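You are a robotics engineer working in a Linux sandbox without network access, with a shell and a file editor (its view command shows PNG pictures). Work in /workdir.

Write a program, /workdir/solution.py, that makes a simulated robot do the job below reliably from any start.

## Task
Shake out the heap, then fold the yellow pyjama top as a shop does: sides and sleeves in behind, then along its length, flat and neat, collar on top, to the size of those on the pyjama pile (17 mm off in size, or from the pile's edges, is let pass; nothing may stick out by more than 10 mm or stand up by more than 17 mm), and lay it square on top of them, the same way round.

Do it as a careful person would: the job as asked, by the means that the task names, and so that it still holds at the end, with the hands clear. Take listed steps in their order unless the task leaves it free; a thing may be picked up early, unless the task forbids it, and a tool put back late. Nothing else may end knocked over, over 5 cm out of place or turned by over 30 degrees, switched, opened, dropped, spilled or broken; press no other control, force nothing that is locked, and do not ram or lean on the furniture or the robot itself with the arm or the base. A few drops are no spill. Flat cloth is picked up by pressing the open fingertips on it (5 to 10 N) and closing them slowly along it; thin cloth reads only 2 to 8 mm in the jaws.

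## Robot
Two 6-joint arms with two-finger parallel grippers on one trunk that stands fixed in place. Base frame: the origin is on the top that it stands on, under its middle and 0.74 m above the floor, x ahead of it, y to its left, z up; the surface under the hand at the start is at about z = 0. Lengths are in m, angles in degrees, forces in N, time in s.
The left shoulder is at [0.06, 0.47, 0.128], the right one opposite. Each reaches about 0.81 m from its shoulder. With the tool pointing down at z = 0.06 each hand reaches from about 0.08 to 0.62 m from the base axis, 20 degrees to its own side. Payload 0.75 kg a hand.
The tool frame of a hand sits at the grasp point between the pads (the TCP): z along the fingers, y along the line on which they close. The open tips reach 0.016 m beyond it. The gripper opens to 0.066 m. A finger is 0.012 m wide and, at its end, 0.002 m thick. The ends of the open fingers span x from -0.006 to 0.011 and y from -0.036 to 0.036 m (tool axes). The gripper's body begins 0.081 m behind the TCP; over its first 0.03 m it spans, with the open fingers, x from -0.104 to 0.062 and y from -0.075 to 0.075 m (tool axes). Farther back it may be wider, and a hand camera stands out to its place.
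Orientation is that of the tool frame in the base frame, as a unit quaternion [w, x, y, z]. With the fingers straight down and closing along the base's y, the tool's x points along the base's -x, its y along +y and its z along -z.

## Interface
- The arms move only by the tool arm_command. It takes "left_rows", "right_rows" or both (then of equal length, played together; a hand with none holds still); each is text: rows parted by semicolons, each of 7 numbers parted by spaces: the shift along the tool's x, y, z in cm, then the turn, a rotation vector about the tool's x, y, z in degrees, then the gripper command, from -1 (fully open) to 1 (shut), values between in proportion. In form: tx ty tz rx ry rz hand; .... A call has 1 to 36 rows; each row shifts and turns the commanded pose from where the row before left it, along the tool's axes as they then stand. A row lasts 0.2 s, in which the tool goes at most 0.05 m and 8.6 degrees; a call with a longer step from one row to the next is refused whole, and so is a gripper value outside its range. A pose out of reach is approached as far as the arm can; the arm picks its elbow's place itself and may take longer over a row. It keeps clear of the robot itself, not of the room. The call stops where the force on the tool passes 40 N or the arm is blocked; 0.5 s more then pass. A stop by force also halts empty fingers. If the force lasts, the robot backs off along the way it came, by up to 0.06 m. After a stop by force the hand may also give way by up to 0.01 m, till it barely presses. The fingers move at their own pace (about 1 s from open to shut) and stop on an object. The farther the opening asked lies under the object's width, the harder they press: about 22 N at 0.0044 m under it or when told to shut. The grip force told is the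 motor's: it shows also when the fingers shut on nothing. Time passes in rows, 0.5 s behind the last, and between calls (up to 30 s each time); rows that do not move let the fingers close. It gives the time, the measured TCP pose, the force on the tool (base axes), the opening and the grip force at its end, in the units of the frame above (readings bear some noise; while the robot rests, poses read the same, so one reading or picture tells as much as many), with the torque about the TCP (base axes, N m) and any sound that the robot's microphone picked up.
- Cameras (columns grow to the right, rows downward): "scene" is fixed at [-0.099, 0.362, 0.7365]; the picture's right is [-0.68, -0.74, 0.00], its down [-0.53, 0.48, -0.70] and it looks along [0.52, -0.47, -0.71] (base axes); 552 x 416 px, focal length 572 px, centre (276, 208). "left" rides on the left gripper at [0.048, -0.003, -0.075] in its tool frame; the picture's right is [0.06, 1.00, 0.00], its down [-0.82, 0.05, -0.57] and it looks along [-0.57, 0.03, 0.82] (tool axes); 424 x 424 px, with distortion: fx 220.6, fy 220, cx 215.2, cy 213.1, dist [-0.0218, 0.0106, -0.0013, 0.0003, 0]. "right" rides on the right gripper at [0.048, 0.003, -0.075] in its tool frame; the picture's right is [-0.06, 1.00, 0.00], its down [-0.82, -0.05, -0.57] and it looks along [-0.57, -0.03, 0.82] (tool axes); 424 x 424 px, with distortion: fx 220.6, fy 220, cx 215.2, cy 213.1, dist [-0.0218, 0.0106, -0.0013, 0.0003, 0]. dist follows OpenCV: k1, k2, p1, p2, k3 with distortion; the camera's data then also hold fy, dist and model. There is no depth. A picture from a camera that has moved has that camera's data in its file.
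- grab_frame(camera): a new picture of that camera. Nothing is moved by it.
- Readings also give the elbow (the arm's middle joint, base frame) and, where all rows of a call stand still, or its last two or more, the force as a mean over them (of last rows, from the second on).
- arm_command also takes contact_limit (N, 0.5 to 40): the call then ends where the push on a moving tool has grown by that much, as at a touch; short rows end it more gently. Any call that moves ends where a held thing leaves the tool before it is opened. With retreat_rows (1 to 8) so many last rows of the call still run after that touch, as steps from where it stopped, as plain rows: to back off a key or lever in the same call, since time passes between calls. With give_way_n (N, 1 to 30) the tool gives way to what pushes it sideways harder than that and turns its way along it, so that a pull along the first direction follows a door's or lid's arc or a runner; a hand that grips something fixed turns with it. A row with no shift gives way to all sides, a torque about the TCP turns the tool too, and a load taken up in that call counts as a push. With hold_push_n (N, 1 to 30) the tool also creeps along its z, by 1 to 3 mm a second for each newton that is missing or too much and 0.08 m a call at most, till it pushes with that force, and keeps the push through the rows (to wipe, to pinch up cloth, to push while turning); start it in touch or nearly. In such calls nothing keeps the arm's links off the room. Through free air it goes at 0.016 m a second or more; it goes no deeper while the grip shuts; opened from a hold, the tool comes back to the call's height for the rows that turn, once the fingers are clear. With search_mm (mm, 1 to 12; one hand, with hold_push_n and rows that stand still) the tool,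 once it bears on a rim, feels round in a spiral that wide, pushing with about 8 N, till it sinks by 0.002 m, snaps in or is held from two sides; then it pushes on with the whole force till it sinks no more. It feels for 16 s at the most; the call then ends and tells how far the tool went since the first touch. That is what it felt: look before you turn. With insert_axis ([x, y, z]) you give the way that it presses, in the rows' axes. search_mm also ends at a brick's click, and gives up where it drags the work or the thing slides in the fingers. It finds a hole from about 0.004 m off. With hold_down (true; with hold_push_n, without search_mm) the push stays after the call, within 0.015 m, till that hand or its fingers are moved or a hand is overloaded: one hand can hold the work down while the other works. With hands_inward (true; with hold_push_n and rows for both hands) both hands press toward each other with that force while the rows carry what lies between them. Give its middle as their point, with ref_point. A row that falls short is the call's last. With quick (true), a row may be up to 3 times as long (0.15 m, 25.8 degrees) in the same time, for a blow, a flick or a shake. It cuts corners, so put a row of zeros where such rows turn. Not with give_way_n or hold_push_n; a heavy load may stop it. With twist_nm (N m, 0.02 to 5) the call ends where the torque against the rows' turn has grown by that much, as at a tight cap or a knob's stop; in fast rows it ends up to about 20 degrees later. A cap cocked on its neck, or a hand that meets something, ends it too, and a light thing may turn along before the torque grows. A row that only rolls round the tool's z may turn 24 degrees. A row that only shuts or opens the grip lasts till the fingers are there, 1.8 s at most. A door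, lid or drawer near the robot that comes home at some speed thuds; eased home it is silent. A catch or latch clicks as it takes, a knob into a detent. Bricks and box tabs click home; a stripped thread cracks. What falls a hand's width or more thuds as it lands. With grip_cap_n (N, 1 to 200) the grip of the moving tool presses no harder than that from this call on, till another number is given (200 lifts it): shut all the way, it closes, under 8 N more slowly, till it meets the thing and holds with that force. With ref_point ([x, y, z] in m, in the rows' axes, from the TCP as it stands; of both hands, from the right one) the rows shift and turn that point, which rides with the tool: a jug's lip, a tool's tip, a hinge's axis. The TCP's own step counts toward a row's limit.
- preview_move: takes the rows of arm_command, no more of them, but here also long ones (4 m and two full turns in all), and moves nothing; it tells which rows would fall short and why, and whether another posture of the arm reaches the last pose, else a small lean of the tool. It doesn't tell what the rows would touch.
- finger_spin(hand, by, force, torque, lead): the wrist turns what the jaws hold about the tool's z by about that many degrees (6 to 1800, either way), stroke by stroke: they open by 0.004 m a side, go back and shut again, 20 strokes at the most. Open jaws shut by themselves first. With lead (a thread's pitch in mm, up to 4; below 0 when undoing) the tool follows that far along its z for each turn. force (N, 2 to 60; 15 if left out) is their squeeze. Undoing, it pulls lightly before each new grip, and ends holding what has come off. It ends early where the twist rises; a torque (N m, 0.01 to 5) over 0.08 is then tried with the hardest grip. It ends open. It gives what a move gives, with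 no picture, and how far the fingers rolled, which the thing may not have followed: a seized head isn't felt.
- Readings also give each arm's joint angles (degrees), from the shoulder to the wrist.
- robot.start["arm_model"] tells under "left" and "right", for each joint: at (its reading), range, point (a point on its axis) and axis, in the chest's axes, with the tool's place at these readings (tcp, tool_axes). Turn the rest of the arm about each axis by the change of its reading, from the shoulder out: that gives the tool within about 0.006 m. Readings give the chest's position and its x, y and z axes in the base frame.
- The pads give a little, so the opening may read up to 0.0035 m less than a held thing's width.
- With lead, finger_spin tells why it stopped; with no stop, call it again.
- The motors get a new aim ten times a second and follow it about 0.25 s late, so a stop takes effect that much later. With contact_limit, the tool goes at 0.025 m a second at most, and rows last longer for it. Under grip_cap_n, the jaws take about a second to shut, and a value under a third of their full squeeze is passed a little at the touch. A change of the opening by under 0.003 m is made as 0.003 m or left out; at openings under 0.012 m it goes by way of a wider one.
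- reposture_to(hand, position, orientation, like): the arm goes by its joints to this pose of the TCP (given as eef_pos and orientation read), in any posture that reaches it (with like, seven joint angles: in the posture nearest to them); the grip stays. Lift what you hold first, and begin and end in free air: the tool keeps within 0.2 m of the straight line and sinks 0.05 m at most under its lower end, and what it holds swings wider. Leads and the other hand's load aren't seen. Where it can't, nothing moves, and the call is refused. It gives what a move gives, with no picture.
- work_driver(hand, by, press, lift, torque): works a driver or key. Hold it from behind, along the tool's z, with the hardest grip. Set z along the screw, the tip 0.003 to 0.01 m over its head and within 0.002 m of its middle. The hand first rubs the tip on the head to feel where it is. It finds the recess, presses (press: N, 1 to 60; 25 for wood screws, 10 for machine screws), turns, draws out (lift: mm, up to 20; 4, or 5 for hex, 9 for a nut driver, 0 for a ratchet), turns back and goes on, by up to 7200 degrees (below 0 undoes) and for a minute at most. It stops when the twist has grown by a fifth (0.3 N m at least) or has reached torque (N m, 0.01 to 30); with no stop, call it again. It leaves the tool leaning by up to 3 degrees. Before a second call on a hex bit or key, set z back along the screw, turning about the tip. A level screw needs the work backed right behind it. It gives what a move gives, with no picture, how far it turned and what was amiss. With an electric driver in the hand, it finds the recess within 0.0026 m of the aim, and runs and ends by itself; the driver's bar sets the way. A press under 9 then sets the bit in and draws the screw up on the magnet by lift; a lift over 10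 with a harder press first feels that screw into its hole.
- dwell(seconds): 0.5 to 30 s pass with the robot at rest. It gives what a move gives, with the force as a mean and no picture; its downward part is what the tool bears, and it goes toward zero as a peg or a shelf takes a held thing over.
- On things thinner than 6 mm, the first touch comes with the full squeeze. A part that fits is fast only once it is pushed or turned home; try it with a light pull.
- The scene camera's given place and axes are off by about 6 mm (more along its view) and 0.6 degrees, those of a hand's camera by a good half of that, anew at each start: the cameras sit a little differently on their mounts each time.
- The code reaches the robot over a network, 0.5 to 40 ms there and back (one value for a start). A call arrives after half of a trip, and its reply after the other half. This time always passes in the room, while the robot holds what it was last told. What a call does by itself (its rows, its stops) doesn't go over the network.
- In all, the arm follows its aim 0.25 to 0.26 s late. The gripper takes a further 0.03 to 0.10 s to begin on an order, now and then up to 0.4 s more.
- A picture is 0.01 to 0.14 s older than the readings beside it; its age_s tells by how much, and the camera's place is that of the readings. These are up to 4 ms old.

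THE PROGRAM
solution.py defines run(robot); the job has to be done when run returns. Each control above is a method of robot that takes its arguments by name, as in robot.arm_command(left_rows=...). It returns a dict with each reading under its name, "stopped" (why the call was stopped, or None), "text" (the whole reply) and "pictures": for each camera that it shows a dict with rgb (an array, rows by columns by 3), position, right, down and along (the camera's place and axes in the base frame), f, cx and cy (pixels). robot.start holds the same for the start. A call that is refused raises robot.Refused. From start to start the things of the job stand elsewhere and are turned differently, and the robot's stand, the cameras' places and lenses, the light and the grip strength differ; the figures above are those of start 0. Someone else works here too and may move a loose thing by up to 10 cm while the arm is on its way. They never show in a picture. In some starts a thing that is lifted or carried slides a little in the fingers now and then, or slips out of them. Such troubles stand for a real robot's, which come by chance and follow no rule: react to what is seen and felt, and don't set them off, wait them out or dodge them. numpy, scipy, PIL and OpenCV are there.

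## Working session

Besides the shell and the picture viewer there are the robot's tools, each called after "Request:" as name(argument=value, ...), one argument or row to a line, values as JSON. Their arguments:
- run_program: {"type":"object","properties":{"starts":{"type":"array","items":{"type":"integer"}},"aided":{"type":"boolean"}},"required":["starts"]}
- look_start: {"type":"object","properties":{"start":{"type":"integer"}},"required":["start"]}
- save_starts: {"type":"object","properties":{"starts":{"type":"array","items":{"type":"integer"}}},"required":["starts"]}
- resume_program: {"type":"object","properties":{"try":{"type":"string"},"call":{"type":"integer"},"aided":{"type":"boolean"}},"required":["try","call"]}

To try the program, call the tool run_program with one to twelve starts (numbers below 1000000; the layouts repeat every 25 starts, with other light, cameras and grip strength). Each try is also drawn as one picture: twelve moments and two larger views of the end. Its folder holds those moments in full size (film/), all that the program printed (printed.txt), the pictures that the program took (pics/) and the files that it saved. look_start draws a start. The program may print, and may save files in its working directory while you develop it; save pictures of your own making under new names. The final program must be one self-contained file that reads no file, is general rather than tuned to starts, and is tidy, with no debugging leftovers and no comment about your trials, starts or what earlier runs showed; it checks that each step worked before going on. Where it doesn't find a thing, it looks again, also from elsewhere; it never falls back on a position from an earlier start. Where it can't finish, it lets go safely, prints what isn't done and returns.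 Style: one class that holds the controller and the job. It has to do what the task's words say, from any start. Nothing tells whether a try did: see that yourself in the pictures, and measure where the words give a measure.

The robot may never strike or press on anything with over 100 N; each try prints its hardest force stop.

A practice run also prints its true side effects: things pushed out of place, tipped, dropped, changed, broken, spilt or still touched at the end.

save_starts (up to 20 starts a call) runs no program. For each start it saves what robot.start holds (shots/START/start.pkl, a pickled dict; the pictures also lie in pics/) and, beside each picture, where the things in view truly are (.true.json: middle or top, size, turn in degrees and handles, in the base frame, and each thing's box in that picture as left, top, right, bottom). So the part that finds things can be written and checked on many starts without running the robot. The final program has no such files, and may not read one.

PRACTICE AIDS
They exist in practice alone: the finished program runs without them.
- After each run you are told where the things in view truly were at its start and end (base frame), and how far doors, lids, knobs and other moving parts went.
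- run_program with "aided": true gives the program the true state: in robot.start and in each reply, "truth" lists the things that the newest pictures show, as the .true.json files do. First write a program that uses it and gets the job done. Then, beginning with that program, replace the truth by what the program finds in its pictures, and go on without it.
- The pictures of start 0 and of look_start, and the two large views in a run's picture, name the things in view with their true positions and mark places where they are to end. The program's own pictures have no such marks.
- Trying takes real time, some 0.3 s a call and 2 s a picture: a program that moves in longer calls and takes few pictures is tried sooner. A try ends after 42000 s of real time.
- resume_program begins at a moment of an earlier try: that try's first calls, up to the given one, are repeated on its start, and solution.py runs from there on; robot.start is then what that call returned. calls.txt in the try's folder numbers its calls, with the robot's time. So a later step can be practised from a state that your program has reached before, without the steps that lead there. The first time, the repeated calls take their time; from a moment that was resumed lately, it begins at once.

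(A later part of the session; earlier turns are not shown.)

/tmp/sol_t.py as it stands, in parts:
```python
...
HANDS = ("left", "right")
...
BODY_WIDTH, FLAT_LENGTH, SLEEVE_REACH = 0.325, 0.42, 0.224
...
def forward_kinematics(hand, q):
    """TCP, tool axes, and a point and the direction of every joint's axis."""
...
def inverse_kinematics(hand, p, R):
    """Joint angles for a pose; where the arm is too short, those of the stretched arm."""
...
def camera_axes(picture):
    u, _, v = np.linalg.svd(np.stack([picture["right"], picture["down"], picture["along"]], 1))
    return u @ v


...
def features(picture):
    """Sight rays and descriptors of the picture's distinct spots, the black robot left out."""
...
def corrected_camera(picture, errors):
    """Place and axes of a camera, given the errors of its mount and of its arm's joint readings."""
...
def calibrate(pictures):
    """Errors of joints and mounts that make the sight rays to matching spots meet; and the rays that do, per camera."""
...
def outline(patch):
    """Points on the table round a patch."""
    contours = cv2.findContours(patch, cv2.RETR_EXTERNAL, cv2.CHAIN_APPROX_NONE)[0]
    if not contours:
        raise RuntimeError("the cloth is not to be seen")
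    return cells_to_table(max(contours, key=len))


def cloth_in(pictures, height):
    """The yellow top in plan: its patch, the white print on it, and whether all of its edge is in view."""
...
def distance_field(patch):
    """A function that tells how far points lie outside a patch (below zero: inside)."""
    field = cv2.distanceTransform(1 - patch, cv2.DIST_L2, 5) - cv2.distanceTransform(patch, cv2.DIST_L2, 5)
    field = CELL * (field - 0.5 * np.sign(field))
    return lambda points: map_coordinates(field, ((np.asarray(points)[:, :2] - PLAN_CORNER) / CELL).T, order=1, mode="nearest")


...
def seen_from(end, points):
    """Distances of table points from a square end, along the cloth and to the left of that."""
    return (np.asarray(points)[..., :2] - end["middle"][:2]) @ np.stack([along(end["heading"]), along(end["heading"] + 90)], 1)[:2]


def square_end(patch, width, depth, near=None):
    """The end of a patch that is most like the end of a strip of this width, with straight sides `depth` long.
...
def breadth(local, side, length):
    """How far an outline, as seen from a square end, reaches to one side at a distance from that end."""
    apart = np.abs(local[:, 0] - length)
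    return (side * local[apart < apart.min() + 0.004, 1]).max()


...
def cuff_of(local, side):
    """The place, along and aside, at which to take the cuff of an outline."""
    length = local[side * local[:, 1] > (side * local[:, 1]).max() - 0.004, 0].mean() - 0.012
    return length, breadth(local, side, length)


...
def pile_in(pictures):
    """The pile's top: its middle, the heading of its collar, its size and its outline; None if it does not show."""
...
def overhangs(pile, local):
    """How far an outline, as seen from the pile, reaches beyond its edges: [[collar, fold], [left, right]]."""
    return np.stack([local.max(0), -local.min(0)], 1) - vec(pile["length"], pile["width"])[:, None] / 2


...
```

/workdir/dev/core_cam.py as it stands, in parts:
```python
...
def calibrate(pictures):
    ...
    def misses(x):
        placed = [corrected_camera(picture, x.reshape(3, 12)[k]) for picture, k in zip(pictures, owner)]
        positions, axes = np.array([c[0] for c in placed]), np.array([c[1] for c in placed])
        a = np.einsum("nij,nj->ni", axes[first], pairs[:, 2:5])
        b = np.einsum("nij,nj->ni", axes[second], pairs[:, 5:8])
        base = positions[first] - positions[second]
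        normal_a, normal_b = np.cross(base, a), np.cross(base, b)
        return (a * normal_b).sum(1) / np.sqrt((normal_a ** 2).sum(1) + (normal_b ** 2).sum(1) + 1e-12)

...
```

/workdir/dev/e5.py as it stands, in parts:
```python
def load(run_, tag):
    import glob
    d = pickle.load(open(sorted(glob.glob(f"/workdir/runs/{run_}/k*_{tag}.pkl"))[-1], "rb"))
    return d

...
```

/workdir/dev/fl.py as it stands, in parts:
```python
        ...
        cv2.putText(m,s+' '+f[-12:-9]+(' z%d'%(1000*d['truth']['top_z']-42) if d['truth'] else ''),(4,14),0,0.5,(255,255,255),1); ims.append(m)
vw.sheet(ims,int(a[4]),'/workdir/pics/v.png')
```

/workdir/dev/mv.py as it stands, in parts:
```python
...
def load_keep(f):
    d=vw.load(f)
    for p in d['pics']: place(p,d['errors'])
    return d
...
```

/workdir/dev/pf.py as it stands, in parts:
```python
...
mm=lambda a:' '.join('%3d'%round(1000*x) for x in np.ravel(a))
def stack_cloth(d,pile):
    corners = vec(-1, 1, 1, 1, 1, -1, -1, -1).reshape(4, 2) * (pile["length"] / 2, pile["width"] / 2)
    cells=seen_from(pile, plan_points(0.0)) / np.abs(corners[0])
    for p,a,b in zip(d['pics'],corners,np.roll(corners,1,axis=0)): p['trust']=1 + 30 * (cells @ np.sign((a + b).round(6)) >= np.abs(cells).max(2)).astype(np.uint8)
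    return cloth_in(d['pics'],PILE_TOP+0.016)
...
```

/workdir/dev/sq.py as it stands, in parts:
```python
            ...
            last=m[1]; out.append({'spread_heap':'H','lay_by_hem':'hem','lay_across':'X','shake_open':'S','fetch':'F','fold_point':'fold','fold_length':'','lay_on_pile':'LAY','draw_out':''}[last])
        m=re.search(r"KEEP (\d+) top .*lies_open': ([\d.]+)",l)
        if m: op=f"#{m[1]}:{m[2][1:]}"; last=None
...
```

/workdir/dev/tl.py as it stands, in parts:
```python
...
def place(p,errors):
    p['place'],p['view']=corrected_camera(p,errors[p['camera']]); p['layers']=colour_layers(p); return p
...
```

```bash
cd /workdir; cat runs/030_start171/pics/003_left.json; echo; ls runs/030_start171/pics/*.png | head -40 | xargs -n1 basename | paste -sd' '; head -5 runs/030_start171/calls.txt | cut -c1-300; grep -n "KEEP 1 " runs/030_start171/log.txt | cut -c1-200; cat shots/3/pics/000_left.json; python3 - <<'EOF'
import json,glob
for f in sorted(glob.glob('/workdir/runs/030_start*/pics/000_right.json')):
    d=json.load(open(f)); print(f.split('/')[3],{k:d[k] for k in d if k in('f','fy','cx','cy','dist')})
EOF
```

```text
{"position": [0.2653, 0.3982, 0.4181], "right": [-0.7301, 0.4649, -0.5009], "down": [0.5755, 0.8134, -0.084], "along": [0.3683, -0.3496, -0.8615], "f": 220.6, "cx": 215.2, "cy": 213.1, "fy": 220.0, "dist": [-0.0218, 0.0106, -0.0013, 0.0003, 0], "model": "radial", "age_s": 0.095}
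000_left.png 000_right.png 000_scene.png 003_left.png 006_left.png 008_left.png 010_left.png 012_left.png 015_left.png 017_left.png 019_left.png 021_left.png 024_left.png 026_left.png 028_left.png 030_left.png 031_scene.png 035_right.png 037_right.png 039_right.png 042_right.png 044_right.png 046_right.png 049_right.png 051_right.png 053_right.png 056_right.png 058_right.png 060_right.png 063_right.png 064_scene.png 067_right.png 069_right.png 071_right.png 073_right.png 076_left.png 077_right.png 079_left.png 080_right.png 082_left.png
1 2.3 s arm_command
2 4.5 s arm_command
3 4.5 s grab_frame
4 5.6 s arm_command
5 5.6 s grab_frame
34:[65.1 90 #64] KEEP 1 pile {'centre': [0.282, 0.039, 0.032], 'corners': [[0.184, 0.083, 0.002], [0.353, -0.061, 0.004], [0.383, -0.012, 0.004], [0.234, 0.156, 0.008]], 'top_z': 0.111, 'own_corners':
{"position": [0.2624, 0.1688, 0.356], "right": [-0.0587, 0.9982, 0.0109], "down": [0.8209, 0.042, 0.5695], "along": [0.568, 0.0423, -0.8219], "f": 220.6, "cx": 215.2, "cy": 213.1, "fy": 220.0, "dist": [-0.0218, 0.0106, -0.0013, 0.0003, 0], "model": "radial", "age_s": 0.036}030_start150 {'f': 220.6, 'cx': 215.2, 'cy': 213.1, 'fy': 220.0, 'dist': [-0.0218, 0.0106, -0.0013, 0.0003, 0]}
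030_start152 {'f': 220.6, 'cx': 215.2, 'cy': 213.1, 'fy': 220.0, 'dist': [-0.0218, 0.0106, -0.0013, 0.0003, 0]}
030_start154 {'f': 220.6, 'cx': 215.2, 'cy': 213.1, 'fy': 220.0, 'dist': [-0.0218, 0.0106, -0.0013, 0.0003, 0]}
030_start155 {'f': 220.6, 'cx': 215.2, 'cy': 213.1, 'fy': 220.0, 'dist': [-0.0218, 0.0106, -0.0013, 0.0003, 0]}
030_start158 {'f': 220.6, 'cx': 215.2, 'cy': 213.1, 'fy': 220.0, 'dist': [-0.0218, 0.0106, -0.0013, 0.0003, 0]}
030_start161 {'f': 220.6, 'cx': 215.2, 'cy': 213.1, 'fy': 220.0, 'dist': [-0.0218, 0.0106, -0.0013, 0.0003, 0]}
030_start163 {'f': 220.6, 'cx': 215.2, 'cy': 213.1, 'fy': 220.0, 'dist': [-0.0218, 0.0106, -0.0013, 0.0003, 0]}
030_start165 {'f': 220.6, 'cx': 215.2, 'cy': 213.1, 'fy': 220.0, 'dist': [-0.0218, 0.0106, -0.0013, 0.0003, 0]}
030_start167 {'f': 220.6, 'cx': 215.2, 'cy': 213.1, 'fy': 220.0, 'dist': [-0.0218, 0.0106, -0.0013, 0.0003, 0]}
030_start171 {'f': 220.6, 'cx': 215.2, 'cy': 213.1, 'fy': 220.0, 'dist': [-0.0218, 0.0106, -0.0013, 0.0003, 0]}
030_start173 {'f': 220.6, 'cx': 215.2, 'cy': 213.1, 'fy': 220.0, 'dist': [-0.0218, 0.0106, -0.0013, 0.0003, 0]}
030_start174 {'f': 220.6, 'cx': 215.2, 'cy': 213.1, 'fy': 220.0, 'dist': [-0.0218, 0.0106, -0.0013, 0.0003, 0]}
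```

```bash
mkdir -p /tmp/cal; cd /workdir; cat > /tmp/cal/prep.py <<'EOF'
exec(open('/workdir/dev/pf.py').read().split("if __name__=='__main__'")[0])
import json
from PIL import Image
for run in sys.argv[1].split(','):
  for dd in sorted(glob.glob(f'/workdir/runs/{run}_start*'),key=lambda d:int(d.split('start')[1])):
    s=dd.split('start')[1]; k2=vw.load(glob.glob(dd+'/k002_*.pkl')[0]); mount={}
    for p in k2['pics']:
        t,R=forward_kinematics(p['camera'],p['joints'])[:2]; mount.setdefault(p['camera'],[]).append((R.T@(p['position']-t),R.T@p['axes']))
    mount={h:(np.mean([m[0] for m in v],0),Rotation.from_matrix([m[1] for m in v]).mean().as_matrix()) for h,v in mount.items()}
    pics=[]; scenes=0
    for f in sorted(glob.glob(dd+'/pics/*.png'),key=lambda f:int(os.path.basename(f).split('_')[0]))[3:]:
        p=json.load(open(f[:-3]+'json')); p['camera']=f.split('_')[-1][:-4]; p['rgb']=np.array(Image.open(f).convert('RGB')); p['position']=np.array(p['position']); p['axes']=camera_axes(p)
        if p['camera']!='scene':
            R=p['axes']@mount[p['camera']][1].T; p['joints']=inverse_kinematics(p['camera'],p['position']-R@mount[p['camera']][0],R)
        pics.append(p); scenes+=p['camera']=='scene'
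        if scenes==2: break
    e,sup=calibrate(pics)
    print(s,len(pics),sup,'diff',np.abs(np.concatenate([e[h]-k2['errors'][h] for h in HANDS])).max().round(4),flush=True)
    pickle.dump(dict(pics=pics,dd=dd,errors=e),open(f'/tmp/cal/{s}.pkl','wb'))
EOF
python3 /tmp/cal/prep.py 029 > /tmp/o1.txt 2>&1 & python3 /tmp/cal/prep.py 030 > /tmp/o2.txt 2>&1; wait; cat /tmp/o1.txt /tmp/o2.txt
```

```text
126 28 {'left': 2626, 'right': 1993, 'scene': 645} diff 0.0002
131 28 {'left': 2515, 'right': 1312, 'scene': 317} diff 0.0001
134 28 {'left': 2756, 'right': 1740, 'scene': 505} diff 0.0004
135 28 {'left': 2261, 'right': 2078, 'scene': 637} diff 0.0002
137 28 {'left': 2952, 'right': 1672, 'scene': 426} diff 0.0004
138 28 {'left': 1584, 'right': 1528, 'scene': 539} diff 0.0004
141 28 {'left': 2934, 'right': 1523, 'scene': 530} diff 0.0001
Traceback (most recent call last):
  File "/tmp/cal/prep.py", line 8, in <module>
    t,R=forward_kinematics(p['camera'],p['joints'])[:2]; mount.setdefault(p['camera'],[]).append((R.T@(p['position']-t),R.T@p['axes']))
                                       ~^^^^^^^^^^
KeyError: 'joints'
150 28 {'left': 2814, 'right': 1170, 'scene': 424} diff 0.0003
152 28 {'left': 2496, 'right': 1100, 'scene': 109} diff 0.0003
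154 28 {'left': 2375, 'right': 1169, 'scene': 338} diff 0.0002
155 28 {'left': 2695, 'right': 878, 'scene': 293} diff 0.0002
158 28 {'left': 3078, 'right': 1195, 'scene': 255} diff 0.0001
161 28 {'left': 1653, 'right': 967, 'scene': 348} diff 0.0002
163 28 {'left': 2987, 'right': 1677, 'scene': 543} diff 0.0003
165 28 {'left': 1353, 'right': 1471, 'scene': 603} diff 0.0003
167 28 {'left': 2289, 'right': 1608, 'scene': 362} diff 0.0003
171 28 {'left': 2031, 'right': 1098, 'scene': 336} diff 0.0003
173 28 {'left': 2637, 'right': 1134, 'scene': 381} diff 0.0004
174 28 {'left': 2779, 'right': 1450, 'scene': 147} diff 0.0001
```

```bash
cd /workdir; sed -i "s/k2=vw.load(glob.glob(dd+'\/k002_\*.pkl')\[0\]); mount={}/k2=vw.load(glob.glob(dd+'\/k002_*.pkl')[0]); mount={}\n    if s=='142' or os.path.exists(f'\/tmp\/cal\/{s}.pkl'): continue/" /tmp/cal/prep.py; python3 /tmp/cal/prep.py 029; cat > /tmp/cal/ex.py <<'EOF'
exec(open('/workdir/dev/pf.py').read().split("if __name__=='__main__'")[0])
def pairs_of(pictures):
    found = [features(picture) for picture in pictures]
    matcher, pairs = cv2.BFMatcher(), []
    for i, (rays_i, described_i) in enumerate(found):
        for j, (rays_j, described_j) in enumerate(found[:i]):
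            if min(len(rays_i), len(rays_j)) < 2 or np.linalg.norm(pictures[i]["position"] - pictures[j]["position"]) < 0.02: continue
            good = [m for m, second in matcher.knnMatch(described_i, described_j, k=2) if m.distance < 0.78 * second.distance]
            if len(good) >= 6: pairs += [(i, j, *rays_i[m.queryIdx], *rays_j[m.trainIdx]) for m in good]
    return np.array(pairs)
def meet(P,u,Q,v):
    c=(u*v).sum(1); d=Q-P; du,dv=(d*u).sum(1),(d*v).sum(1); s=(du-c*dv)/(1-c*c); t=(c*du-dv)/(1-c*c)
    return P+s[:,None]*u,Q+t[:,None]*v,c
if __name__=='__main__':
  out=[]
  for f in sorted(glob.glob('/tmp/cal/[0-9]*.pkl')):
    d=pickle.load(open(f,'rb'))
    if 'pairs' not in d: d['pairs']=pairs_of(d['pics']); pickle.dump(d,open(f,'wb'))
    pr=d['pairs']; pl=[corrected_camera(p,d['errors'][p['camera']]) for p in d['pics']]; P=np.array([x[0] for x in pl]); A=np.array([x[1] for x in pl]); i,j=pr[:,0].astype(int),pr[:,1].astype(int)
    X,Y,c=meet(P[i],np.einsum('nij,nj->ni',A[i],pr[:,2:5]),P[j],np.einsum('nij,nj->ni',A[j],pr[:,5:8]))
    ok=(np.linalg.norm(X-Y,axis=1)<0.002)&(c<0.96); X=(X+Y)[ok]/2
    k=vw.load(d['dd']+'/k001_pile.pkl'); c0=np.array(k['piles'][True][0]); onp=np.linalg.norm(X[:,:2]-c0[:2],axis=1)<0.085
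    heap=np.linalg.norm(X[:,:2]-np.array(k['truth']['centre'][:2]),axis=1)<0.15; tab=~heap&(np.linalg.norm(X[:,:2]-c0[:2],axis=1)>0.16)&(np.abs(X[:,2])<0.012)
    e=load_keep(d['dd']+'/k001_pile.pkl'); e=pile_in(e['pics'])
    print(f[-7:-4],'n',len(pr),ok.sum(),'pile',onp.sum(),'z %.1f'%(1000*np.median(X[onp,2])),'heap',heap.sum(),'table',tab.sum(),'z %.1f sd %.1f'%(1000*np.median(X[tab,2]),1000*np.std(X[tab,2])),'size',mm([e['length']-.229,e['width']-.189]),'pos',mm((e['middle']-c0)[:2]),'f',[p['f'] for p in d['pics'] if p['camera']=='scene'][0]); out.append(X)
  import matplotlib; matplotlib.use('agg'); import matplotlib.pyplot as plt
  fig,ax=plt.subplots(2,3,figsize=(15,10))
  for a,X in zip(ax.ravel(),out[::4]): a.scatter(-X[:,1],X[:,0],c=X[:,2],s=5,vmin=-0.01,vmax=0.05,cmap='jet'); a.set_xlim(-.8,.8); a.set_ylim(-.2,1)
  plt.savefig('/workdir/pics/v.png',dpi=70)
EOF
python3 /tmp/cal/ex.py
```

```text
143 28 {'left': 2201, 'right': 1297, 'scene': 353} diff 0.0004
144 28 {'left': 2853, 'right': 1323, 'scene': 122} diff 0.0004
146 28 {'left': 2112, 'right': 1465, 'scene': 472} diff 0.0002
147 28 {'left': 2880, 'right': 1698, 'scene': 103} diff 0.0001
126 n 8768 1403 pile 84 z 37.2 heap 1137 table 83 z 4.0 sd 4.7 size   0   0 pos  -5  -2 f 571.5
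131 n 8233 1265 pile 49 z 37.8 heap 1000 table 106 z 2.5 sd 4.4 size  -3   0 pos   4   3 f 571.5
134 n 9459 1537 pile 79 z 36.6 heap 1150 table 135 z 5.9 sd 5.2 size  -2  -2 pos  -1  -6 f 571.5
135 n 8478 1412 pile 156 z 36.0 heap 994 table 111 z 2.0 sd 5.8 size  -2  -2 pos  -7   1 f 571.5
137 n 9954 1490 pile 145 z 37.3 heap 1098 table 107 z 5.4 sd 5.9 size   2   0 pos  -8   2 f 571.5
138 n 6649 957 pile 34 z 44.5 heap 830 table 19 z 4.6 sd 6.9 size   0   0 pos  -1   4 f 571.5
141 n 9365 1453 pile 191 z 39.6 heap 1007 table 68 z 4.5 sd 5.0 size   0  -2 pos  -6   2 f 571.5
143 n 8042 1021 pile 93 z 38.6 heap 743 table 66 z 2.3 sd 4.1 size  -3  -2 pos  -5   1 f 571.5
144 n 9072 1183 pile 93 z 38.3 heap 844 table 103 z 1.3 sd 5.4 size  -3  -2 pos  -2  -4 f 571.5
146 n 8798 1040 pile 39 z 39.9 heap 789 table 66 z 6.5 sd 5.9 size   4   3 pos  -1   4 f 571.5
147 n 9120 1381 pile 82 z 31.3 heap 1087 table 79 z -0.4 sd 5.4 size  -7  -6 pos  -6   3 f 571.5
150 n 9284 1075 pile 70 z 37.1 heap 717 table 130 z 0.5 sd 5.7 size  -2  -2 pos   5   0 f 571.5
152 n 7272 1220 pile 17 z 36.8 heap 1062 table 71 z 1.2 sd 5.2 size  -2  -2 pos   7   2 f 571.5
154 n 7565 1222 pile 47 z 42.2 heap 976 table 74 z 3.0 sd 6.3 size   1   1 pos  -3   3 f 571.5
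155 n 8023 1040 pile 72 z 36.5 heap 745 table 105 z 2.4 sd 6.0 size   0  -1 pos   3   1 f 571.5
158 n 10435 1429 pile 66 z 35.7 heap 1116 table 130 z 1.6 sd 5.2 size  -2  -1 pos  -7   1 f 571.5
161 n 9093 858 pile 6 z 43.5 heap 680 table 37 z 2.5 sd 5.8 size   3   3 pos   0   1 f 571.5
163 n 9818 1499 pile 107 z 39.0 heap 1041 table 147 z 2.6 sd 4.9 size  -2  -1 pos  -3   3 f 571.5
165 n 7363 898 pile 69 z 41.1 heap 693 table 20 z 3.7 sd 5.0 size   2   0 pos  -1   5 f 571.5
167 n 8127 1085 pile 165 z 34.8 heap 729 table 75 z 4.6 sd 4.6 size  -1  -1 pos -10   4 f 490.0
171 n 8591 933 pile 10 z 39.9 heap 722 table 54 z 5.6 sd 6.0 size   2   1 pos   1   3 f 571.5
173 n 7599 1146 pile 64 z 38.0 heap 905 table 66 z 1.4 sd 5.4 size  -3  -2 pos  -4   0 f 571.5
174 n 9332 1338 pile 113 z 35.7 heap 991 table 118 z 0.1 sd 5.3 size  -3  -1 pos  -4   0 f 571.5Traceback (most recent call last):
  File "/tmp/cal/ex.py", line 26, in <module>
    import matplotlib; matplotlib.use('agg'); import matplotlib.pyplot as plt
    ^^^^^^^^^^^^^^^^^
ModuleNotFoundError: No module named 'matplotlib'
```

```bash
cd /workdir; cat > /tmp/cal/ex2.py <<'EOF'
exec(open('/tmp/cal/ex.py').read().split("if __name__=='__main__':\n  out")[0])
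def cal(pictures,pairs,x0,level=None,w=1.0,fs=0.0,sag=0.0,pile=None):
    first, second = pairs[:, 0].astype(int), pairs[:, 1].astype(int)
    cameras = HANDS + ("scene",)
    owner = np.array([cameras.index(picture["camera"]) for picture in pictures])
    arm_spread = [0.02, 0.01, 0.01] + [0.06] * 3 + [0.005] * 3 + [0.003] * 3
    spread = np.array(arm_spread * 2 + [1e-6] * 6 + [0.008] * 3 + [0.006] * 3+[fs+1e-7]*3)
    def rays(x):
        placed = [corrected_camera(picture, x[:36].reshape(3, 12)[k]) for picture, k in zip(pictures, owner)]
        positions, axes = np.array([c[0] for c in placed]), np.array([c[1] for c in placed])
        def r(idx,v):
            v=v*np.c_[np.ones((len(v),2)),1+x[36:][owner[idx]]]; v/=np.linalg.norm(v,axis=1,keepdims=True); return np.einsum("nij,nj->ni", axes[idx], v)
        return positions[first],r(first,pairs[:,2:5]),positions[second],r(second,pairs[:,5:8])
    x=np.r_[x0,0,0,0]; on=np.zeros(len(pairs),bool)
    if level:
        X,Y,c=meet(*rays(x)); on=(np.linalg.norm(X-Y,axis=1)<0.003)&(np.abs(X[:,2]-level)<0.015)&np.all(np.abs(seen_from(pile,X))<(0.095,0.08),1)
    def misses(x):
        P,a,Q,b=rays(x); base=P-Q
        normal_a, normal_b = np.cross(base, a), np.cross(base, b)
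        m=(a * normal_b).sum(1) / np.sqrt((normal_a ** 2).sum(1) + (normal_b ** 2).sum(1) + 1e-12)
        if not level: return m
        s,t=(level-P[on,2])/a[on,2],(level-Q[on,2])/b[on,2]
        return np.r_[m,(w*((P[on]+s[:,None]*a[on])-(Q[on]+t[:,None]*b[on]))[:,:2]/(s+t)[:,None]).ravel()]
    for scale in [0.012]*2+[0.006] * 2 + [0.003] * 4:
        miss = misses(x)
        weight = 0.3 / scale ** 2 / (1 + (miss / scale) ** 2) ** 2
        slopes = np.stack([(misses(x + 1e-6 * step) - miss) / 1e-6 for step in np.eye(len(x))], 1)
        x -= np.linalg.solve(slopes.T @ (slopes * weight[:, None]) + np.diag(spread ** -2.0), slopes.T @ (weight * miss) + x / spread ** 2)
    return dict(zip(cameras, x[:36].reshape(3, 12))),x[36:],on.sum()
def judge(dd,errors,fs):
    def ld(f):
        d=vw.load(f)
        for p in d['pics']:
            k=1+fs[HANDS.index(p['camera'])]; p['f']*=k; p['fy']*=k; place(p,errors)
        return d
    k=ld(dd+'/k001_pile.pkl'); e=pile_in(k['pics']); c0=np.array(k['piles'][True][0]); r=[e['length']-.229,e['width']-.189,*(e['middle']-c0)[:2]]
    for f in sorted(glob.glob(dd+'/k*_top.pkl')):
        t=vw.load(f)['truth']
        if t['lies_open']>0.93 and t['own_corners'][0][0]>0.5:
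            top=square_end(cloth_in(ld(f)['pics'],0.002)['patch'],BODY_WIDTH,0.22,180); c=np.array(t['own_corners'][:2])
            return r+[top['width']-np.linalg.norm(c[0]-c[1]),top['length']-seen_from(dict(middle=c.mean(0),heading=top['heading']),np.array(t['neck']))[0]-0.01,*(top['middle']-c.mean(0))[:2]]
    return r+[np.nan]*4
if __name__=='__main__':
  res={}
  for f in sorted(glob.glob('/tmp/cal/[0-9]*.pkl'))[int(sys.argv[1])::2]:
    d=pickle.load(open(f,'rb')); k=load_keep(d['dd']+'/k001_pile.pkl'); pile=pile_in(k['pics']); pics=d['pics']+k['pics']
    if 'pairs2' not in d: d['pairs2']=pairs_of(pics); pickle.dump(d,open(f,'wb'))
    x0=np.concatenate([d['errors'][c] for c in HANDS+('scene',)])
    for name,kw in eval(sys.argv[2]).items():
        e,fs,n=cal(pics,d['pairs2'],x0,pile=pile,**kw) if kw is not None else (d['errors'],[0,0,0],0)
        print(name,f[-7:-4],n,*np.round(np.array(fs)*1000),*np.round(1000*np.array(judge(d['dd'],e,fs)),1),flush=True)
EOF
cat > /tmp/cal/go <<'EOF'
python3 /tmp/cal/ex2.py 0 "$1" > /tmp/o1.txt 2>&1 & python3 /tmp/cal/ex2.py 1 "$1" > /tmp/o2.txt 2>&1; wait
cat /tmp/o1.txt /tmp/o2.txt >> /tmp/cal/all.txt
python3 - <<'E'
import numpy as np,collections
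r=collections.defaultdict(list)
for l in open('/tmp/o1.txt').readlines()+open('/tmp/o2.txt').readlines():
    w=l.split()
    try: r[w[0]].append([float(x) for x in w[2:]])
    except Exception: print(l,end='')
np.set_printoptions(precision=1,suppress=True,linewidth=200)
print('n fl fr fs | pileL W x y | topW L x y')
for k,v in r.items(): print(k,len(v),np.nanmean(v,0),'sd',np.nanstd(v,0))
E
EOF
time bash /tmp/cal/go "dict(base=None,more={},level=dict(level=0.0385),f=dict(fs=0.01),flevel=dict(fs=0.01,level=0.0385))"
```

```text
n fl fr fs | pileL W x y | topW L x y
base 23 [ 0.   0.   0.   0.  -1.  -0.8 -2.4  1.4  6.8 10.   6.9 -3.2] sd [0.  0.  0.  0.  2.4 1.9 4.2 2.5 5.2 3.5 5.7 3.8]
more 23 [ 0.   0.   0.   0.  -1.3 -0.9 -2.3  1.3  6.8  9.7  7.  -2.9] sd [0.  0.  0.  0.  2.2 1.9 4.2 2.6 4.9 3.6 5.6 3.8]
level 23 [537.4   0.    0.    0.   -1.1  -0.8  -2.2   1.2   7.   10.1   7.5  -2.5] sd [238.4   0.    0.    0.    1.5   1.3   4.1   2.4   4.7   3.4   5.5   3.8]
f 23 [ 0.   1.7 -3.7 -1.9 -1.4 -0.9 -2.4  1.2  7.1  9.7  7.  -3.1] sd [0.  2.6 5.  4.  2.3 1.9 4.1 2.5 4.8 3.8 5.6 3.9]
flevel 23 [537.4   1.3  -2.7  -2.   -1.2  -0.8  -2.2   1.1   7.2  10.1   7.5  -2.6] sd [238.4   2.6   4.8   3.9   1.5   1.4   4.1   2.4   4.7   3.3   5.4   3.8]
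real	2m58.451s
user	5m36.266s
sys	0m6.536s
```

```bash
cd /workdir; cat > /tmp/tc.py <<'EOF'
exec(open('/workdir/dev/pf.py').read().split("if __name__=='__main__'")[0])
import re
for run in sys.argv[1].split(','):
  for dd in sorted(glob.glob(f'/workdir/runs/{run}_start*'),key=lambda d:int(d.split('start')[1])):
    s=dd.split('start')[1]; L=open(dd+'/log.txt').read()
    for att in L.split('ATTEMPT')[1:]:
        ks=lambda t:[int(k) for k in re.findall(rf'KEEP (\d+) {t} ',att)]
        if not ks('laid'): continue
        out=[]
        for tag,k in (('top',ks('top')[-1]),('strip',ks('strip')[-2]),('pack',ks('pack')[-1]),('laid',ks('laid')[min(1,len(ks('laid'))-1)])):
            d=load_keep(f'{dd}/k{k:03d}_{tag}.pkl'); patch=(stack_cloth(d,d['pile']) if tag=='laid' else cloth_in(d['pics'],dict(top=.002,strip=.009,pack=.014)[tag]))['patch']
            c=np.array(d['truth']['corners']); dist=distance_field(patch)(c); sides=[np.linalg.norm((c[i]-c[i-1])[:2]) for i in range(4)]
            out.append(f"{tag} out {1000*dist.mean():4.1f} z{1000*d['truth']['top_z']:.0f}"+(' sides '+mm(sorted(sides)) if tag!='top' else ''))
        p=d['pics'][0]['rgb']; g=cv2.cvtColor(p,cv2.COLOR_RGB2GRAY).astype('f4')
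        print(s,' | '.join(out),'| bright %.0f'%np.median(g),'noise %.1f'%np.median(np.abs(g-cv2.blur(g,(3,3)))),flush=True)
EOF
python3 /tmp/tc.py 029 > /tmp/o1.txt 2>&1 & python3 /tmp/tc.py 030 > /tmp/o2.txt 2>&1; wait; cat /tmp/o1.txt /tmp/o2.txt
```

```text
126 top out -0.5 z15 | strip out -0.9 z36 sides 154 167 416 416 | pack out -0.2 z40 sides 168 168 213 215 | laid out  2.1 z82 sides 141 170 180 201 | bright 120 noise 0.7
131 top out -0.2 z23 | strip out -1.0 z34 sides 146 167 412 413 | pack out  0.1 z42 sides 162 172 213 215 | laid out  2.0 z74 sides 164 176 184 191 | bright 130 noise 0.6
131 top out -0.5 z15 | strip out  0.9 z29 sides 173 174 408 412 | pack out -0.2 z41 sides 166 171 213 214 | laid out  1.8 z89 sides 155 162 174 197 | bright 118 noise 0.6
134 top out  3.5 z25 | strip out  5.5 z42 sides 138 144 406 439 | pack out  4.3 z46 sides 145 151 210 235 | laid out  1.3 z77 sides 153 156 184 193 | bright 100 noise 0.8
134 top out  3.6 z21 | strip out  1.7 z32 sides 153 172 399 414 | pack out  1.2 z40 sides 166 168 201 220 | laid out  1.7 z85 sides 164 167 168 176 | bright 124 noise 0.9
135 top out  1.1 z21 | strip out  1.1 z34 sides 161 180 392 417 | pack out -0.3 z42 sides 174 177 185 222 | laid out  2.1 z76 sides 142 176 192 193 | bright 123 noise 0.6
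137 top out -0.6 z15 | strip out  0.2 z33 sides 158 177 410 417 | pack out -0.3 z46 sides 165 176 202 218 | laid out  3.1 z76 sides 158 166 192 196 | bright 120 noise 0.7
137 top out -1.0 z13 | strip out  0.4 z32 sides 167 169 414 418 | pack out  0.4 z41 sides 167 176 210 215 | laid out  2.5 z76 sides 124 179 206 237 | bright 108 noise 0.7
138 top out  0.8 z15 | strip out  1.1 z33 sides 177 181 394 413 | pack out  2.8 z41 sides 181 183 196 204 | laid out  0.8 z75 sides 171 173 176 187 | bright 116 noise 0.4
138 top out  1.3 z27 | strip out  1.7 z34 sides 140 179 401 435 | pack out  1.9 z38 sides 142 174 204 244 | laid out  1.7 z76 sides 139 178 197 203 | bright 127 noise 0.4
141 top out  1.7 z29 | strip out -1.1 z31 sides 159 160 404 425 | pack out  0.7 z41 sides 165 165 195 223 | laid out  2.0 z75 sides 140 168 197 207 | bright 127 noise 0.8
143 top out  1.4 z19 | strip out  0.7 z33 sides 165 168 413 415 | pack out  1.4 z40 sides 168 174 213 214 | laid out  2.1 z76 sides 160 178 180 203 | bright 106 noise 0.7
143 top out  1.0 z19 | strip out  1.0 z32 sides 163 170 406 414 | pack out  0.9 z38 sides 165 168 211 219 | laid out  3.9 z75 sides 147 178 197 205 | bright 114 noise 0.7
144 top out  0.7 z15 | strip out  1.3 z31 sides 142 170 408 423 | pack out  0.0 z36 sides 164 169 199 217 | laid out  2.7 z73 sides 158 165 175 208 | bright 112 noise 0.9
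146 top out  1.0 z18 | strip out  2.2 z33 sides 167 176 392 404 | pack out  1.5 z49 sides 174 176 198 207 | laid out  1.8 z93 sides 157 185 187 197 | bright 112 noise 1.0
147 top out  3.5 z22 | strip out  3.7 z41 sides 161 177 404 407 | pack out  1.4 z46 sides 175 178 207 212 | laid out  3.3 z75 sides 150 177 193 195 | bright 129 noise 0.7
150 top out  0.8 z26 | strip out  0.8 z38 sides 163 173 400 414 | pack out  1.1 z41 sides 168 173 201 209 | laid out  1.6 z74 sides 167 183 195 201 | bright 131 noise 1.1
152 top out -0.1 z28 | strip out  1.3 z35 sides 144 183 406 418 | pack out -0.5 z42 sides 151 182 211 224 | laid out  4.8 z80 sides 145 165 208 212 | bright 112 noise 0.6
154 top out -1.1 z22 | strip out -0.8 z35 sides 166 186 408 408 | pack out -0.5 z42 sides 172 186 205 212 | laid out  1.4 z78 sides 144 172 201 201 | bright 109 noise 0.6
155 top out  0.4 z26 | strip out -1.3 z37 sides 128 139 423 427 | pack out  0.5 z46 sides 140 150 215 221 | laid out  0.1 z81 sides 136 160 204 218 | bright 97 noise 1.2
155 top out -0.5 z30 | strip out  1.5 z34 sides 160 169 406 420 | pack out  0.7 z40 sides 166 170 193 219 | laid out  1.4 z77 sides 130 172 183 231 | bright 104 noise 1.2
158 top out  0.2 z25 | strip out -1.6 z35 sides 144 148 406 440 | pack out -0.5 z39 sides 142 173 196 230 | laid out  0.6 z76 sides 154 176 197 205 | bright 120 noise 1.0
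161 top out  1.2 z13 | strip out  0.9 z37 sides 183 193 385 411 | pack out  2.0 z52 sides 182 190 195 224 | laid out  2.0 z80 sides 163 193 206 214 | bright 122 noise 1.3
161 top out -0.4 z15 | strip out -1.2 z35 sides 166 182 393 415 | pack out  2.9 z40 sides 181 194 203 224 | laid out  0.4 z89 sides 126 192 204 216 | bright 122 noise 1.3
163 top out  0.1 z15 | strip out  0.3 z28 sides 169 173 402 415 | pack out  1.7 z36 sides 172 176 208 213 | laid out  2.4 z72 sides 171 174 192 199 | bright 136 noise 0.9
165 top out  1.0 z14 | strip out  0.5 z34 sides 176 190 391 412 | pack out  2.0 z46 sides 185 189 199 217 | laid out  0.4 z79 sides 166 175 194 206 | bright 118 noise 0.6
167 top out  1.1 z22 | strip out  2.6 z27 sides 167 191 404 404 | pack out  1.5 z35 sides 185 190 214 216 | laid out  0.7 z105 sides 168 177 178 188 | bright 124 noise 0.8
171 top out  2.7 z21 | strip out  3.0 z27 sides 177 188 409 416 | pack out  4.9 z39 sides 177 187 223 225 | laid out  1.4 z76 sides 144 189 195 204 | bright 112 noise 0.9
171 top out  2.6 z15 | strip out  2.3 z31 sides 178 180 401 411 | pack out  4.3 z46 sides 179 183 208 227 | laid out  1.1 z93 sides 156 167 197 204 | bright 110 noise 0.9
171 top out  1.3 z17 | strip out  2.7 z32 sides 179 187 391 410 | pack out  4.8 z44 sides 181 192 206 213 | laid out  2.4 z76 sides 159 197 197 204 | bright 109 noise 0.9
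173 top out  1.2 z21 | strip out  0.7 z30 sides 164 177 405 415 | pack out  0.1 z43 sides 170 181 199 210 | laid out  2.2 z74 sides 163 182 196 200 | bright 120 noise 0.6
173 top out  0.4 z20 | strip out  1.6 z34 sides 160 180 401 408 | pack out  0.5 z41 sides 166 182 203 204 | laid out  1.6 z77 sides 158 175 200 204 | bright 119 noise 0.6
173 top out  1.9 z20 | strip out  1.6 z38 sides 161 175 400 414 | pack out  0.3 z42 sides 172 175 209 216 | laid out  0.4 z89 sides 139 176 183 199 | bright 118 noise 0.6
174 top out -0.2 z25 | strip out -0.4 z32 sides 161 168 412 422 | pack out -0.3 z46 sides 166 166 218 227 | laid out  2.1 z103 sides 116 163 171 217 | bright 125 noise 0.9
174 top out  0.7 z21 | strip out  2.1 z33 sides 158 177 411 418 | pack out -0.7 z43 sides 162 177 204 216 | laid out  1.8 z78 sides 132 173 184 210 | bright 132 noise 0.9
```

```bash
cd /workdir; cat > /tmp/sf2.py <<'EOF'
exec(open('/workdir/dev/pf.py').read().split("if __name__=='__main__'")[0])
import re
rows=[]
for run in sys.argv[1].split(','):
  for dd in sorted(glob.glob(f'/workdir/runs/{run}_start*'),key=lambda d:int(d.split('start')[1])):
    s=dd.split('start')[1]; L=open(dd+'/log.txt').read()
    for att in L.split('ATTEMPT')[1:]:
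        ks=lambda t:[int(k) for k in re.findall(rf'KEEP (\d+) {t} ',att)]
        if not ks('laid') or len(ks('sides'))!=4: continue
        K=lambda k,t:load_keep(f'{dd}/k{k:03d}_{t}.pkl')
        d=K(ks('top')[-1],'top'); top=square_end(cloth_in(d['pics'],0.002)['patch'],BODY_WIDTH,0.22,180); W=d['home']['width']
        loc=[seen_from(top,outline(cloth_in(K(k,'sides')['pics'],0.004)['patch'])) for k in ks('sides')]+[seen_from(top,outline(cloth_in(K(ks('strip')[-2],'strip')['pics'],0.009)['patch']))]
        l=ks('laid'); d=K(l[min(1,len(l)-1)],'laid'); o=overhangs(dict(length=.229,width=.189),seen_from(d['pile'],outline(stack_cloth(d,d['pile'])['patch'])))
        b=lambda i,side,u:breadth(loc[i],side,u)
        r=dict(run=run,s=s,W=W,topw=top['width'],topl=top['length'],cuff=[cuff_of(loc[2],1),cuff_of(loc[3],-1)],cuff0=[cuff_of(loc[0],1),cuff_of(loc[0],-1)],b=np.array([[[b(i,side,u) for u in (.03,.1,.18,.27,.35)] for side in (1,-1)] for i in range(5)]),final=o.sum(1)[1],gaps=[float(x) for x in re.findall(r'PINCH fold_point \w+ ([\d.]+)',att)])
        rows.append(r)
        print(s,'W',mm([W,top['width']]),'| h1',mm(r['b'][1,0,:3]),'| h2',mm(r['b'][2,:,:3]),'| cuffs',mm(r['cuff']),'| c1',mm(r['b'][3,0]),'| end',mm(r['b'][4,0]),'/',mm(r['b'][4,1]),'| g',*[round(1000*g) for g in r['gaps']],'| fin',mm([r['final']]),flush=True)
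pickle.dump(rows,open(f'/tmp/sf2_{run}.pkl','wb'))
EOF
python3 /tmp/sf2.py 029 > /tmp/o1.txt 2>&1 & python3 /tmp/sf2.py 030 > /tmp/o2.txt 2>&1; wait; cat /tmp/o1.txt /tmp/o2.txt
```

```text
126 W 189 323 | h1  95 103 113 | h2  91 103 115  93  97 117 | cuffs 276 231 283 233 | c1  65  71  75  77  79 | end  69  71  77  79  79 /  91  91  89  89  91 | g 2 2 3 3 | fin   7
131 W 189 328 | h1  87  97 105 | h2  85  97 105  97  97 131 | cuffs 267 211 278 235 | c1  59  65  74  77  81 | end  61  65  76  79  81 /  95  93  85  81  87 | g 3 2 2 3 | fin   3
131 W 189 327 | h1  91  94 109 | h2  87  92 109  95 100 115 | cuffs 274 233 276 235 | c1  85  84  87  87  90 | end  85  84  87  89  90 /  93  82  83  83  86 | g 4 2 2 2 | fin  -6
134 W 187 316 | h1  92  95 104 | h2  84  91 104  92  97 132 | cuffs 287 218 271 228 | c1  70  75  76  78  77 | end  70  75  78  80  77 /  64  71  72  70  83 | g 2 2 2 2 | fin  -7
134 W 187 322 | h1  94  99 117 | h2  86  97 121  85  93 119 | cuffs 273 242 284 230 | c1  68  73  79  82  90 | end  70  75  79  82  90 /  85  89  85  74  83 | g 2 2 2 2 | fin  -1
135 W 187 324 | h1  89 100 122 | h2  81  98 124  98  99 129 | cuffs 271 247 289 227 | c1  69  74  80  84  94 | end  69  76  82  86  96 /  96  95  87  78  83 | g 2 2 3 3 | fin  11
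137 W 189 325 | h1  85  96 116 | h2  77  92 118 101 102 129 | cuffs 279 235 282 236 | c1  67  70  80  84  89 | end  69  72  82  86  89 /  97  97  89  81  89 | g 3 3 3 2 | fin  12
137 W 189 325 | h1  92 103 111 | h2  90 103 111  94 103 119 | cuffs 273 231 282 236 | c1  84  81  85  87  92 | end  86  83  87  89  90 /  92  89  93  87  91 | g 3 2 3 3 | fin  15
138 W 189 320 | h1  90 104 118 | h2  86 102 118 100  98 124 | cuffs 281 236 283 237 | c1  74  80  88  84  86 | end  74  81  90  86  88 / 102  94  88  80  88 | g 2 2 2 2 | fin  21
138 W 189 318 | h1  93  95 100 | h2  89  93 100  93  93 116 | cuffs 281 217 293 227 | c1  73  75  78  77  78 | end  75  77  80  77  78 /  95  95  92  87  90 | g 2 2 2 2 | fin  14
141 W 187 325 | h1  89  94  95 | h2  85  90  95  89  97 127 | cuffs 278 209 282 226 | c1  67  73  79  81  89 | end  71  75  81  83  85 /  89  85  83  77  83 | g 2 3 2 3 | fin   7
143 W 187 324 | h1  86  92 107 | h2  82  92 109  92  97 115 | cuffs 276 228 277 228 | c1  76  74  81  84  86 | end  78  76  81  86  88 /  90  86  83  78  83 | g 3 2 2 3 | fin   1
143 W 187 324 | h1  87  91 106 | h2  83  89 109  88  92 120 | cuffs 280 225 280 229 | c1  77  77  81  82  88 | end  79  79  83  84  86 /  88  85  82  83  85 | g 3 2 3 2 | fin   1
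144 W 187 326 | h1  67  80 115 | h2  65  84 119  93 100 129 | cuffs 270 231 280 227 | c1  63  64  77  83  88 | end  63  66  79  85  90 /  87  84  85  78  80 | g 2 2 2 2 | fin   2
146 W 192 311 | h1  92 102 119 | h2  92 102 119  94 100 117 | cuffs 273 247 292 227 | c1  68  76  81  79  94 | end  72  78  81  79  96 /  88  88  87  81  82 | g 5 2 2 4 | fin  25
147 W 183 321 | h1  90  90 107 | h2  88  92 109  82  92 117 | cuffs 266 219 276 229 | c1  80  80  81  81  82 | end  82  80  83  83  82 /  82  76  81  83  88 | g 3 4 2 3 | fin  -2
150 W 187 328 | h1  80  86  99 | h2  76  84  99  90  98 127 | cuffs 273 216 278 237 | c1  74  82  85  90  91 | end  78  82  87  90  89 /  92  88  79  80  91 | g 3 2 2 3 | fin   1
152 W 187 326 | h1  96  96 105 | h2  88  94 105  96  94 119 | cuffs 274 223 275 217 | c1  78  80  87  87  84 | end  80  82  87  87  88 /  72  76  79  79  86 | g 2 2 3 2 | fin  -7
154 W 190 326 | h1  82  93 104 | h2  82  95 104  98 101 118 | cuffs 272 219 280 231 | c1  76  79  84  85  90 | end  78  81  84  87  94 /  96  85  84  83  90 | g 3 2 2 2 | fin   5
155 W 188 318 | h1  83  90 114 | h2  79  88 114  95  96 114 | cuffs 274 215 278 217 | c1  53  62  70  75  79 | end  57  64  72  77  79 /  79  78  80  79  87 | g 2 2 2 2 | fin   1
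155 W 188 315 | h1  90  98 110 | h2  86  96 110  92 100 128 | cuffs 270 219 281 233 | c1  66  72  78  81  85 | end  68  74  80  83  87 /  92  90  84  79  87 | g 2 2 2 3 | fin  10
158 W 188 320 | h1  73  85  98 | h2  67  81  98  99 105 120 | cuffs 267 218 294 222 | c1  57  65  74  82  87 | end  61  67  76  82  89 /  95  93  92  82  81 | g 3 2 2 3 | fin   1
161 W 192 318 | h1  93 105 121 | h2  95 105 121  99 103 125 | cuffs 279 246 292 230 | c1  91  93  99  98 102 | end  93  95 101  98 102 /  99  87  83  81  87 | g 5 5 3 3 | fin  28
161 W 192 323 | h1  91 109 128 | h2  93 111 128  83 103 134 | cuffs 275 242 290 234 | c1  89  87  94  92  99 | end  91  89  96  94  99 /  85  91  86  84  91 | g 3 4 3 4 | fin  18
163 W 188 323 | h1  92  99 110 | h2  86  96 112  90 103 132 | cuffs 273 237 284 234 | c1  80  84  90  91  96 | end  80  86  92  91  98 /  92  89  82  79  86 | g 3 3 2 3 | fin  11
165 W 189 319 | h1  87  97 113 | h2  89  99 115 101 103 129 | cuffs 265 243 293 229 | c1  81  85  91  95 102 | end  83  87  93  95 104 / 101  95  87  77  82 | g 2 6 2 2 | fin  24
167 W 188 321 | h1  89  91 110 | h2  85  89 110  91  91 120 | cuffs 282 226 274 234 | c1  83  85  88  88  93 | end  85  87  90  88  95 /  91  91  90  84  95 | g 3 2 2 3 | fin  11
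171 W 190 318 | h1  92  96 106 | h2  90  96 106  95 100 124 | cuffs 289 223 286 239 | c1  85  86  86  86  84 | end  86  86  88  86  84 /  95  92  86  83  93 | g 3 3 2 2 | fin  18
171 W 190 311 | h1  88 103 120 | h2  90 105 120  95 104 130 | cuffs 285 246 299 230 | c1  82  83  88  91  96 | end  82  83  88  92  96 / 105  94  88  80  85 | g 2 4 3 3 | fin  30
171 W 190 310 | h1  92 104 114 | h2  90 104 116  95  99 123 | cuffs 278 236 293 231 | c1  76  80  84  88  96 | end  78  82  84  90  92 /  95  99  97  84  94 | g 3 2 2 3 | fin  35
173 W 187 318 | h1  89  98 101 | h2  89  98 103  90  89 115 | cuffs 277 222 294 222 | c1  77  80  85  85  85 | end  77  82  85  87  87 /  88  89  87  87  87 | g 2 3 3 3 | fin  15
173 W 187 315 | h1  89 101 118 | h2  87 101 118  93  98 126 | cuffs 273 239 287 234 | c1  65  75  76  85  94 | end  69  75  78  87  96 /  95  92  88  85  86 | g 3 3 3 3 | fin  14
173 W 187 316 | h1  87 103 117 | h2  83  99 117  99 103 123 | cuffs 276 230 283 236 | c1  59  73  81  86  92 | end  65  75  83  88  94 /  99  91  83  82  86 | g 2 3 4 3 | fin  11
174 W 188 328 | h1  93  95 102 | h2  89  95 102  89  91 116 | cuffs 278 222 276 228 | c1  79  83  84  84  85 | end  81  83  86  86  87 /  85  81  80  82  85 | g 2 2 3 2 | fin  37
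174 W 188 320 | h1  86  97 111 | h2  86  97 111  94  97 119 | cuffs 275 227 281 233 | c1  72  75  81  86  90 | end  74  77  81  88  92 /  92  83  85  83  84 | g 3 6 2 2 | fin   3
```

```bash
cd /workdir; cat > /tmp/rg.py <<'EOF'
import pickle,numpy as np,itertools
R=pickle.load(open('/tmp/sf2_029.pkl','rb'))+pickle.load(open('/tmp/sf2_030.pkl','rb'))
R=[r for r in R if not (r['s']=='174' and r['final']>0.03)]
F=dict(run=lambda r:0.005*(r['run']=='030'),W=lambda r:r['W'],topw=lambda r:r['topw'],topl=lambda r:r['topl'],cuffs=lambda r:(r['cuff'][0][1]+r['cuff'][1][1])/2,c1=lambda r:r['cuff'][0][1],c2=lambda r:r['cuff'][1][1],cuffu=lambda r:(r['cuff'][0][0]+r['cuff'][1][0])/2,
 cuff0=lambda r:(r['cuff0'][0][1]+r['cuff0'][1][1])/2,h03=lambda r:r['b'][2,:,0].sum(),h10=lambda r:r['b'][2,:,1].sum(),h18=lambda r:r['b'][2,:,2].sum(),s1_18=lambda r:r['b'][3,0,2],s1_35=lambda r:r['b'][3,0,4],body=lambda r:r['b'][0,:,1:3].sum()/2)
T=dict(final=lambda r:r['final'],w18=lambda r:r['b'][4,:,2].sum(),chest=lambda r:r['b'][4,:,4].sum(),hem=lambda r:r['b'][4,:,0].sum())
for tn,t in T.items():
    y=1000*np.array([t(r) for r in R]); print(tn,'mean %.1f sd %.1f'%(y.mean(),y.std()))
    for n in (1,2,3):
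        res=[]
        for c in itertools.combinations(F,n):
            X=1000*np.array([[F[k](r) for k in c] for r in R]); m=X.mean(0); X=np.c_[X-m,np.ones(len(R))]; b=np.linalg.lstsq(X,y,rcond=None)[0]; H=X@np.linalg.pinv(X); loo=(y-X@b)/(1-np.diag(H))
            res.append((loo.std(),c,b[:-1].round(2),m.round(0)))
        for x in sorted(res,key=lambda x:x[0])[:4]: print('   %.1f'%x[0],*x[1:])
EOF
python3 /tmp/rg.py
```

```text
final mean 9.8 sd 10.5
   7.4 ('cuffu',) [1.77] [280.]
   8.0 ('W',) [4.06] [188.]
   8.1 ('h10',) [0.84] [194.]
   8.9 ('topw',) [-1.3] [321.]
   6.0 ('cuffu', 'h10') [1.31 0.55] [280. 194.]
   6.1 ('cuffu', 's1_35') [1.5  0.69] [280.  89.]
   6.4 ('cuffu', 'cuff0') [1.73 0.46] [280. 245.]
   6.4 ('topl', 'cuffu') [-0.69  1.59] [436. 280.]
   5.6 ('cuffu', 'h03', 's1_35') [1.25 0.41 0.61] [280. 179.  89.]
   5.7 ('cuffu', 'h10', 's1_35') [1.29 0.36 0.44] [280. 194.  89.]
   5.9 ('topw', 'cuffu', 's1_35') [-0.51  1.15  0.7 ] [321. 280.  89.]
   5.9 ('W', 'cuffu', 's1_35') [1.55 1.18 0.56] [188. 280.  89.]
w18 mean 169.3 sd 7.8
   4.9 ('s1_18',) [1.] [82.]
   6.1 ('s1_35',) [0.84] [89.]
   6.6 ('cuffs',) [0.72] [230.]
   6.9 ('h10',) [0.51] [194.]
   4.5 ('cuffu', 's1_18') [0.51 0.89] [280.  82.]
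   4.7 ('cuffs', 's1_18') [0.31 0.84] [230.  82.]
   4.7 ('W', 's1_18') [1.1  0.86] [188.  82.]
   4.8 ('c1', 's1_18') [0.15 0.88] [229.  82.]
   4.4 ('c2', 'cuffu', 's1_18') [0.24 0.52 0.83] [230. 280.  82.]
   4.4 ('cuffs', 'cuffu', 's1_18') [0.23 0.44 0.78] [230. 280.  82.]
   4.4 ('topl', 'cuffu', 's1_18') [-0.21  0.47  0.86] [436. 280.  82.]
   4.5 ('cuffu', 's1_18', 's1_35') [0.48 0.69 0.29] [280.  82.  89.]
chest mean 176.5 sd 7.2
   3.9 ('s1_35',) [0.98] [89.]
   5.1 ('s1_18',) [0.86] [82.]
   5.7 ('cuffs',) [0.73] [230.]
   6.0 ('cuff0',) [0.52] [245.]
   3.6 ('run', 's1_35') [0.72 0.87] [ 3. 89.]
   3.6 ('s1_18', 's1_35') [0.34 0.75] [82. 89.]
   3.7 ('c2', 's1_35') [0.27 0.92] [230.  89.]
   3.8 ('h03', 's1_35') [0.17 0.92] [179.  89.]
   3.1 ('run', 'c2', 's1_35') [0.86 0.34 0.77] [  3. 230.  89.]
   3.3 ('run', 'cuff0', 's1_35') [0.87 0.22 0.68] [  3. 245.  89.]
   3.3 ('run', 'cuffs', 's1_35') [1.   0.33 0.59] [  3. 230.  89.]
   3.4 ('run', 's1_18', 's1_35') [0.64 0.3  0.68] [ 3. 82. 89.]
hem mean 166.3 sd 12.5
   8.2 ('s1_18',) [1.59] [82.]
   10.2 ('s1_35',) [1.28] [89.]
   10.8 ('cuffs',) [1.14] [230.]
   11.2 ('c2',) [1.21] [230.]
   7.3 ('c2', 's1_18') [0.76 1.41] [230.  82.]
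   7.9 ('h03', 's1_18') [0.34 1.41] [179.  82.]
   7.9 ('cuffu', 's1_18') [0.61 1.45] [280.  82.]
   7.9 ('cuffs', 's1_18') [0.49 1.33] [230.  82.]
   6.7 ('c2', 'cuffu', 's1_18') [0.78 0.65 1.26] [230. 280.  82.]
   7.1 ('cuffs', 'h18', 's1_18') [ 1.13 -0.48  1.24] [230. 235.  82.]
   7.2 ('c2', 'h03', 's1_18') [0.73 0.29 1.26] [230. 179.  82.]
   7.3 ('topl', 'c2', 's1_18') [-0.17  0.72  1.38] [436. 230.  82.]
```

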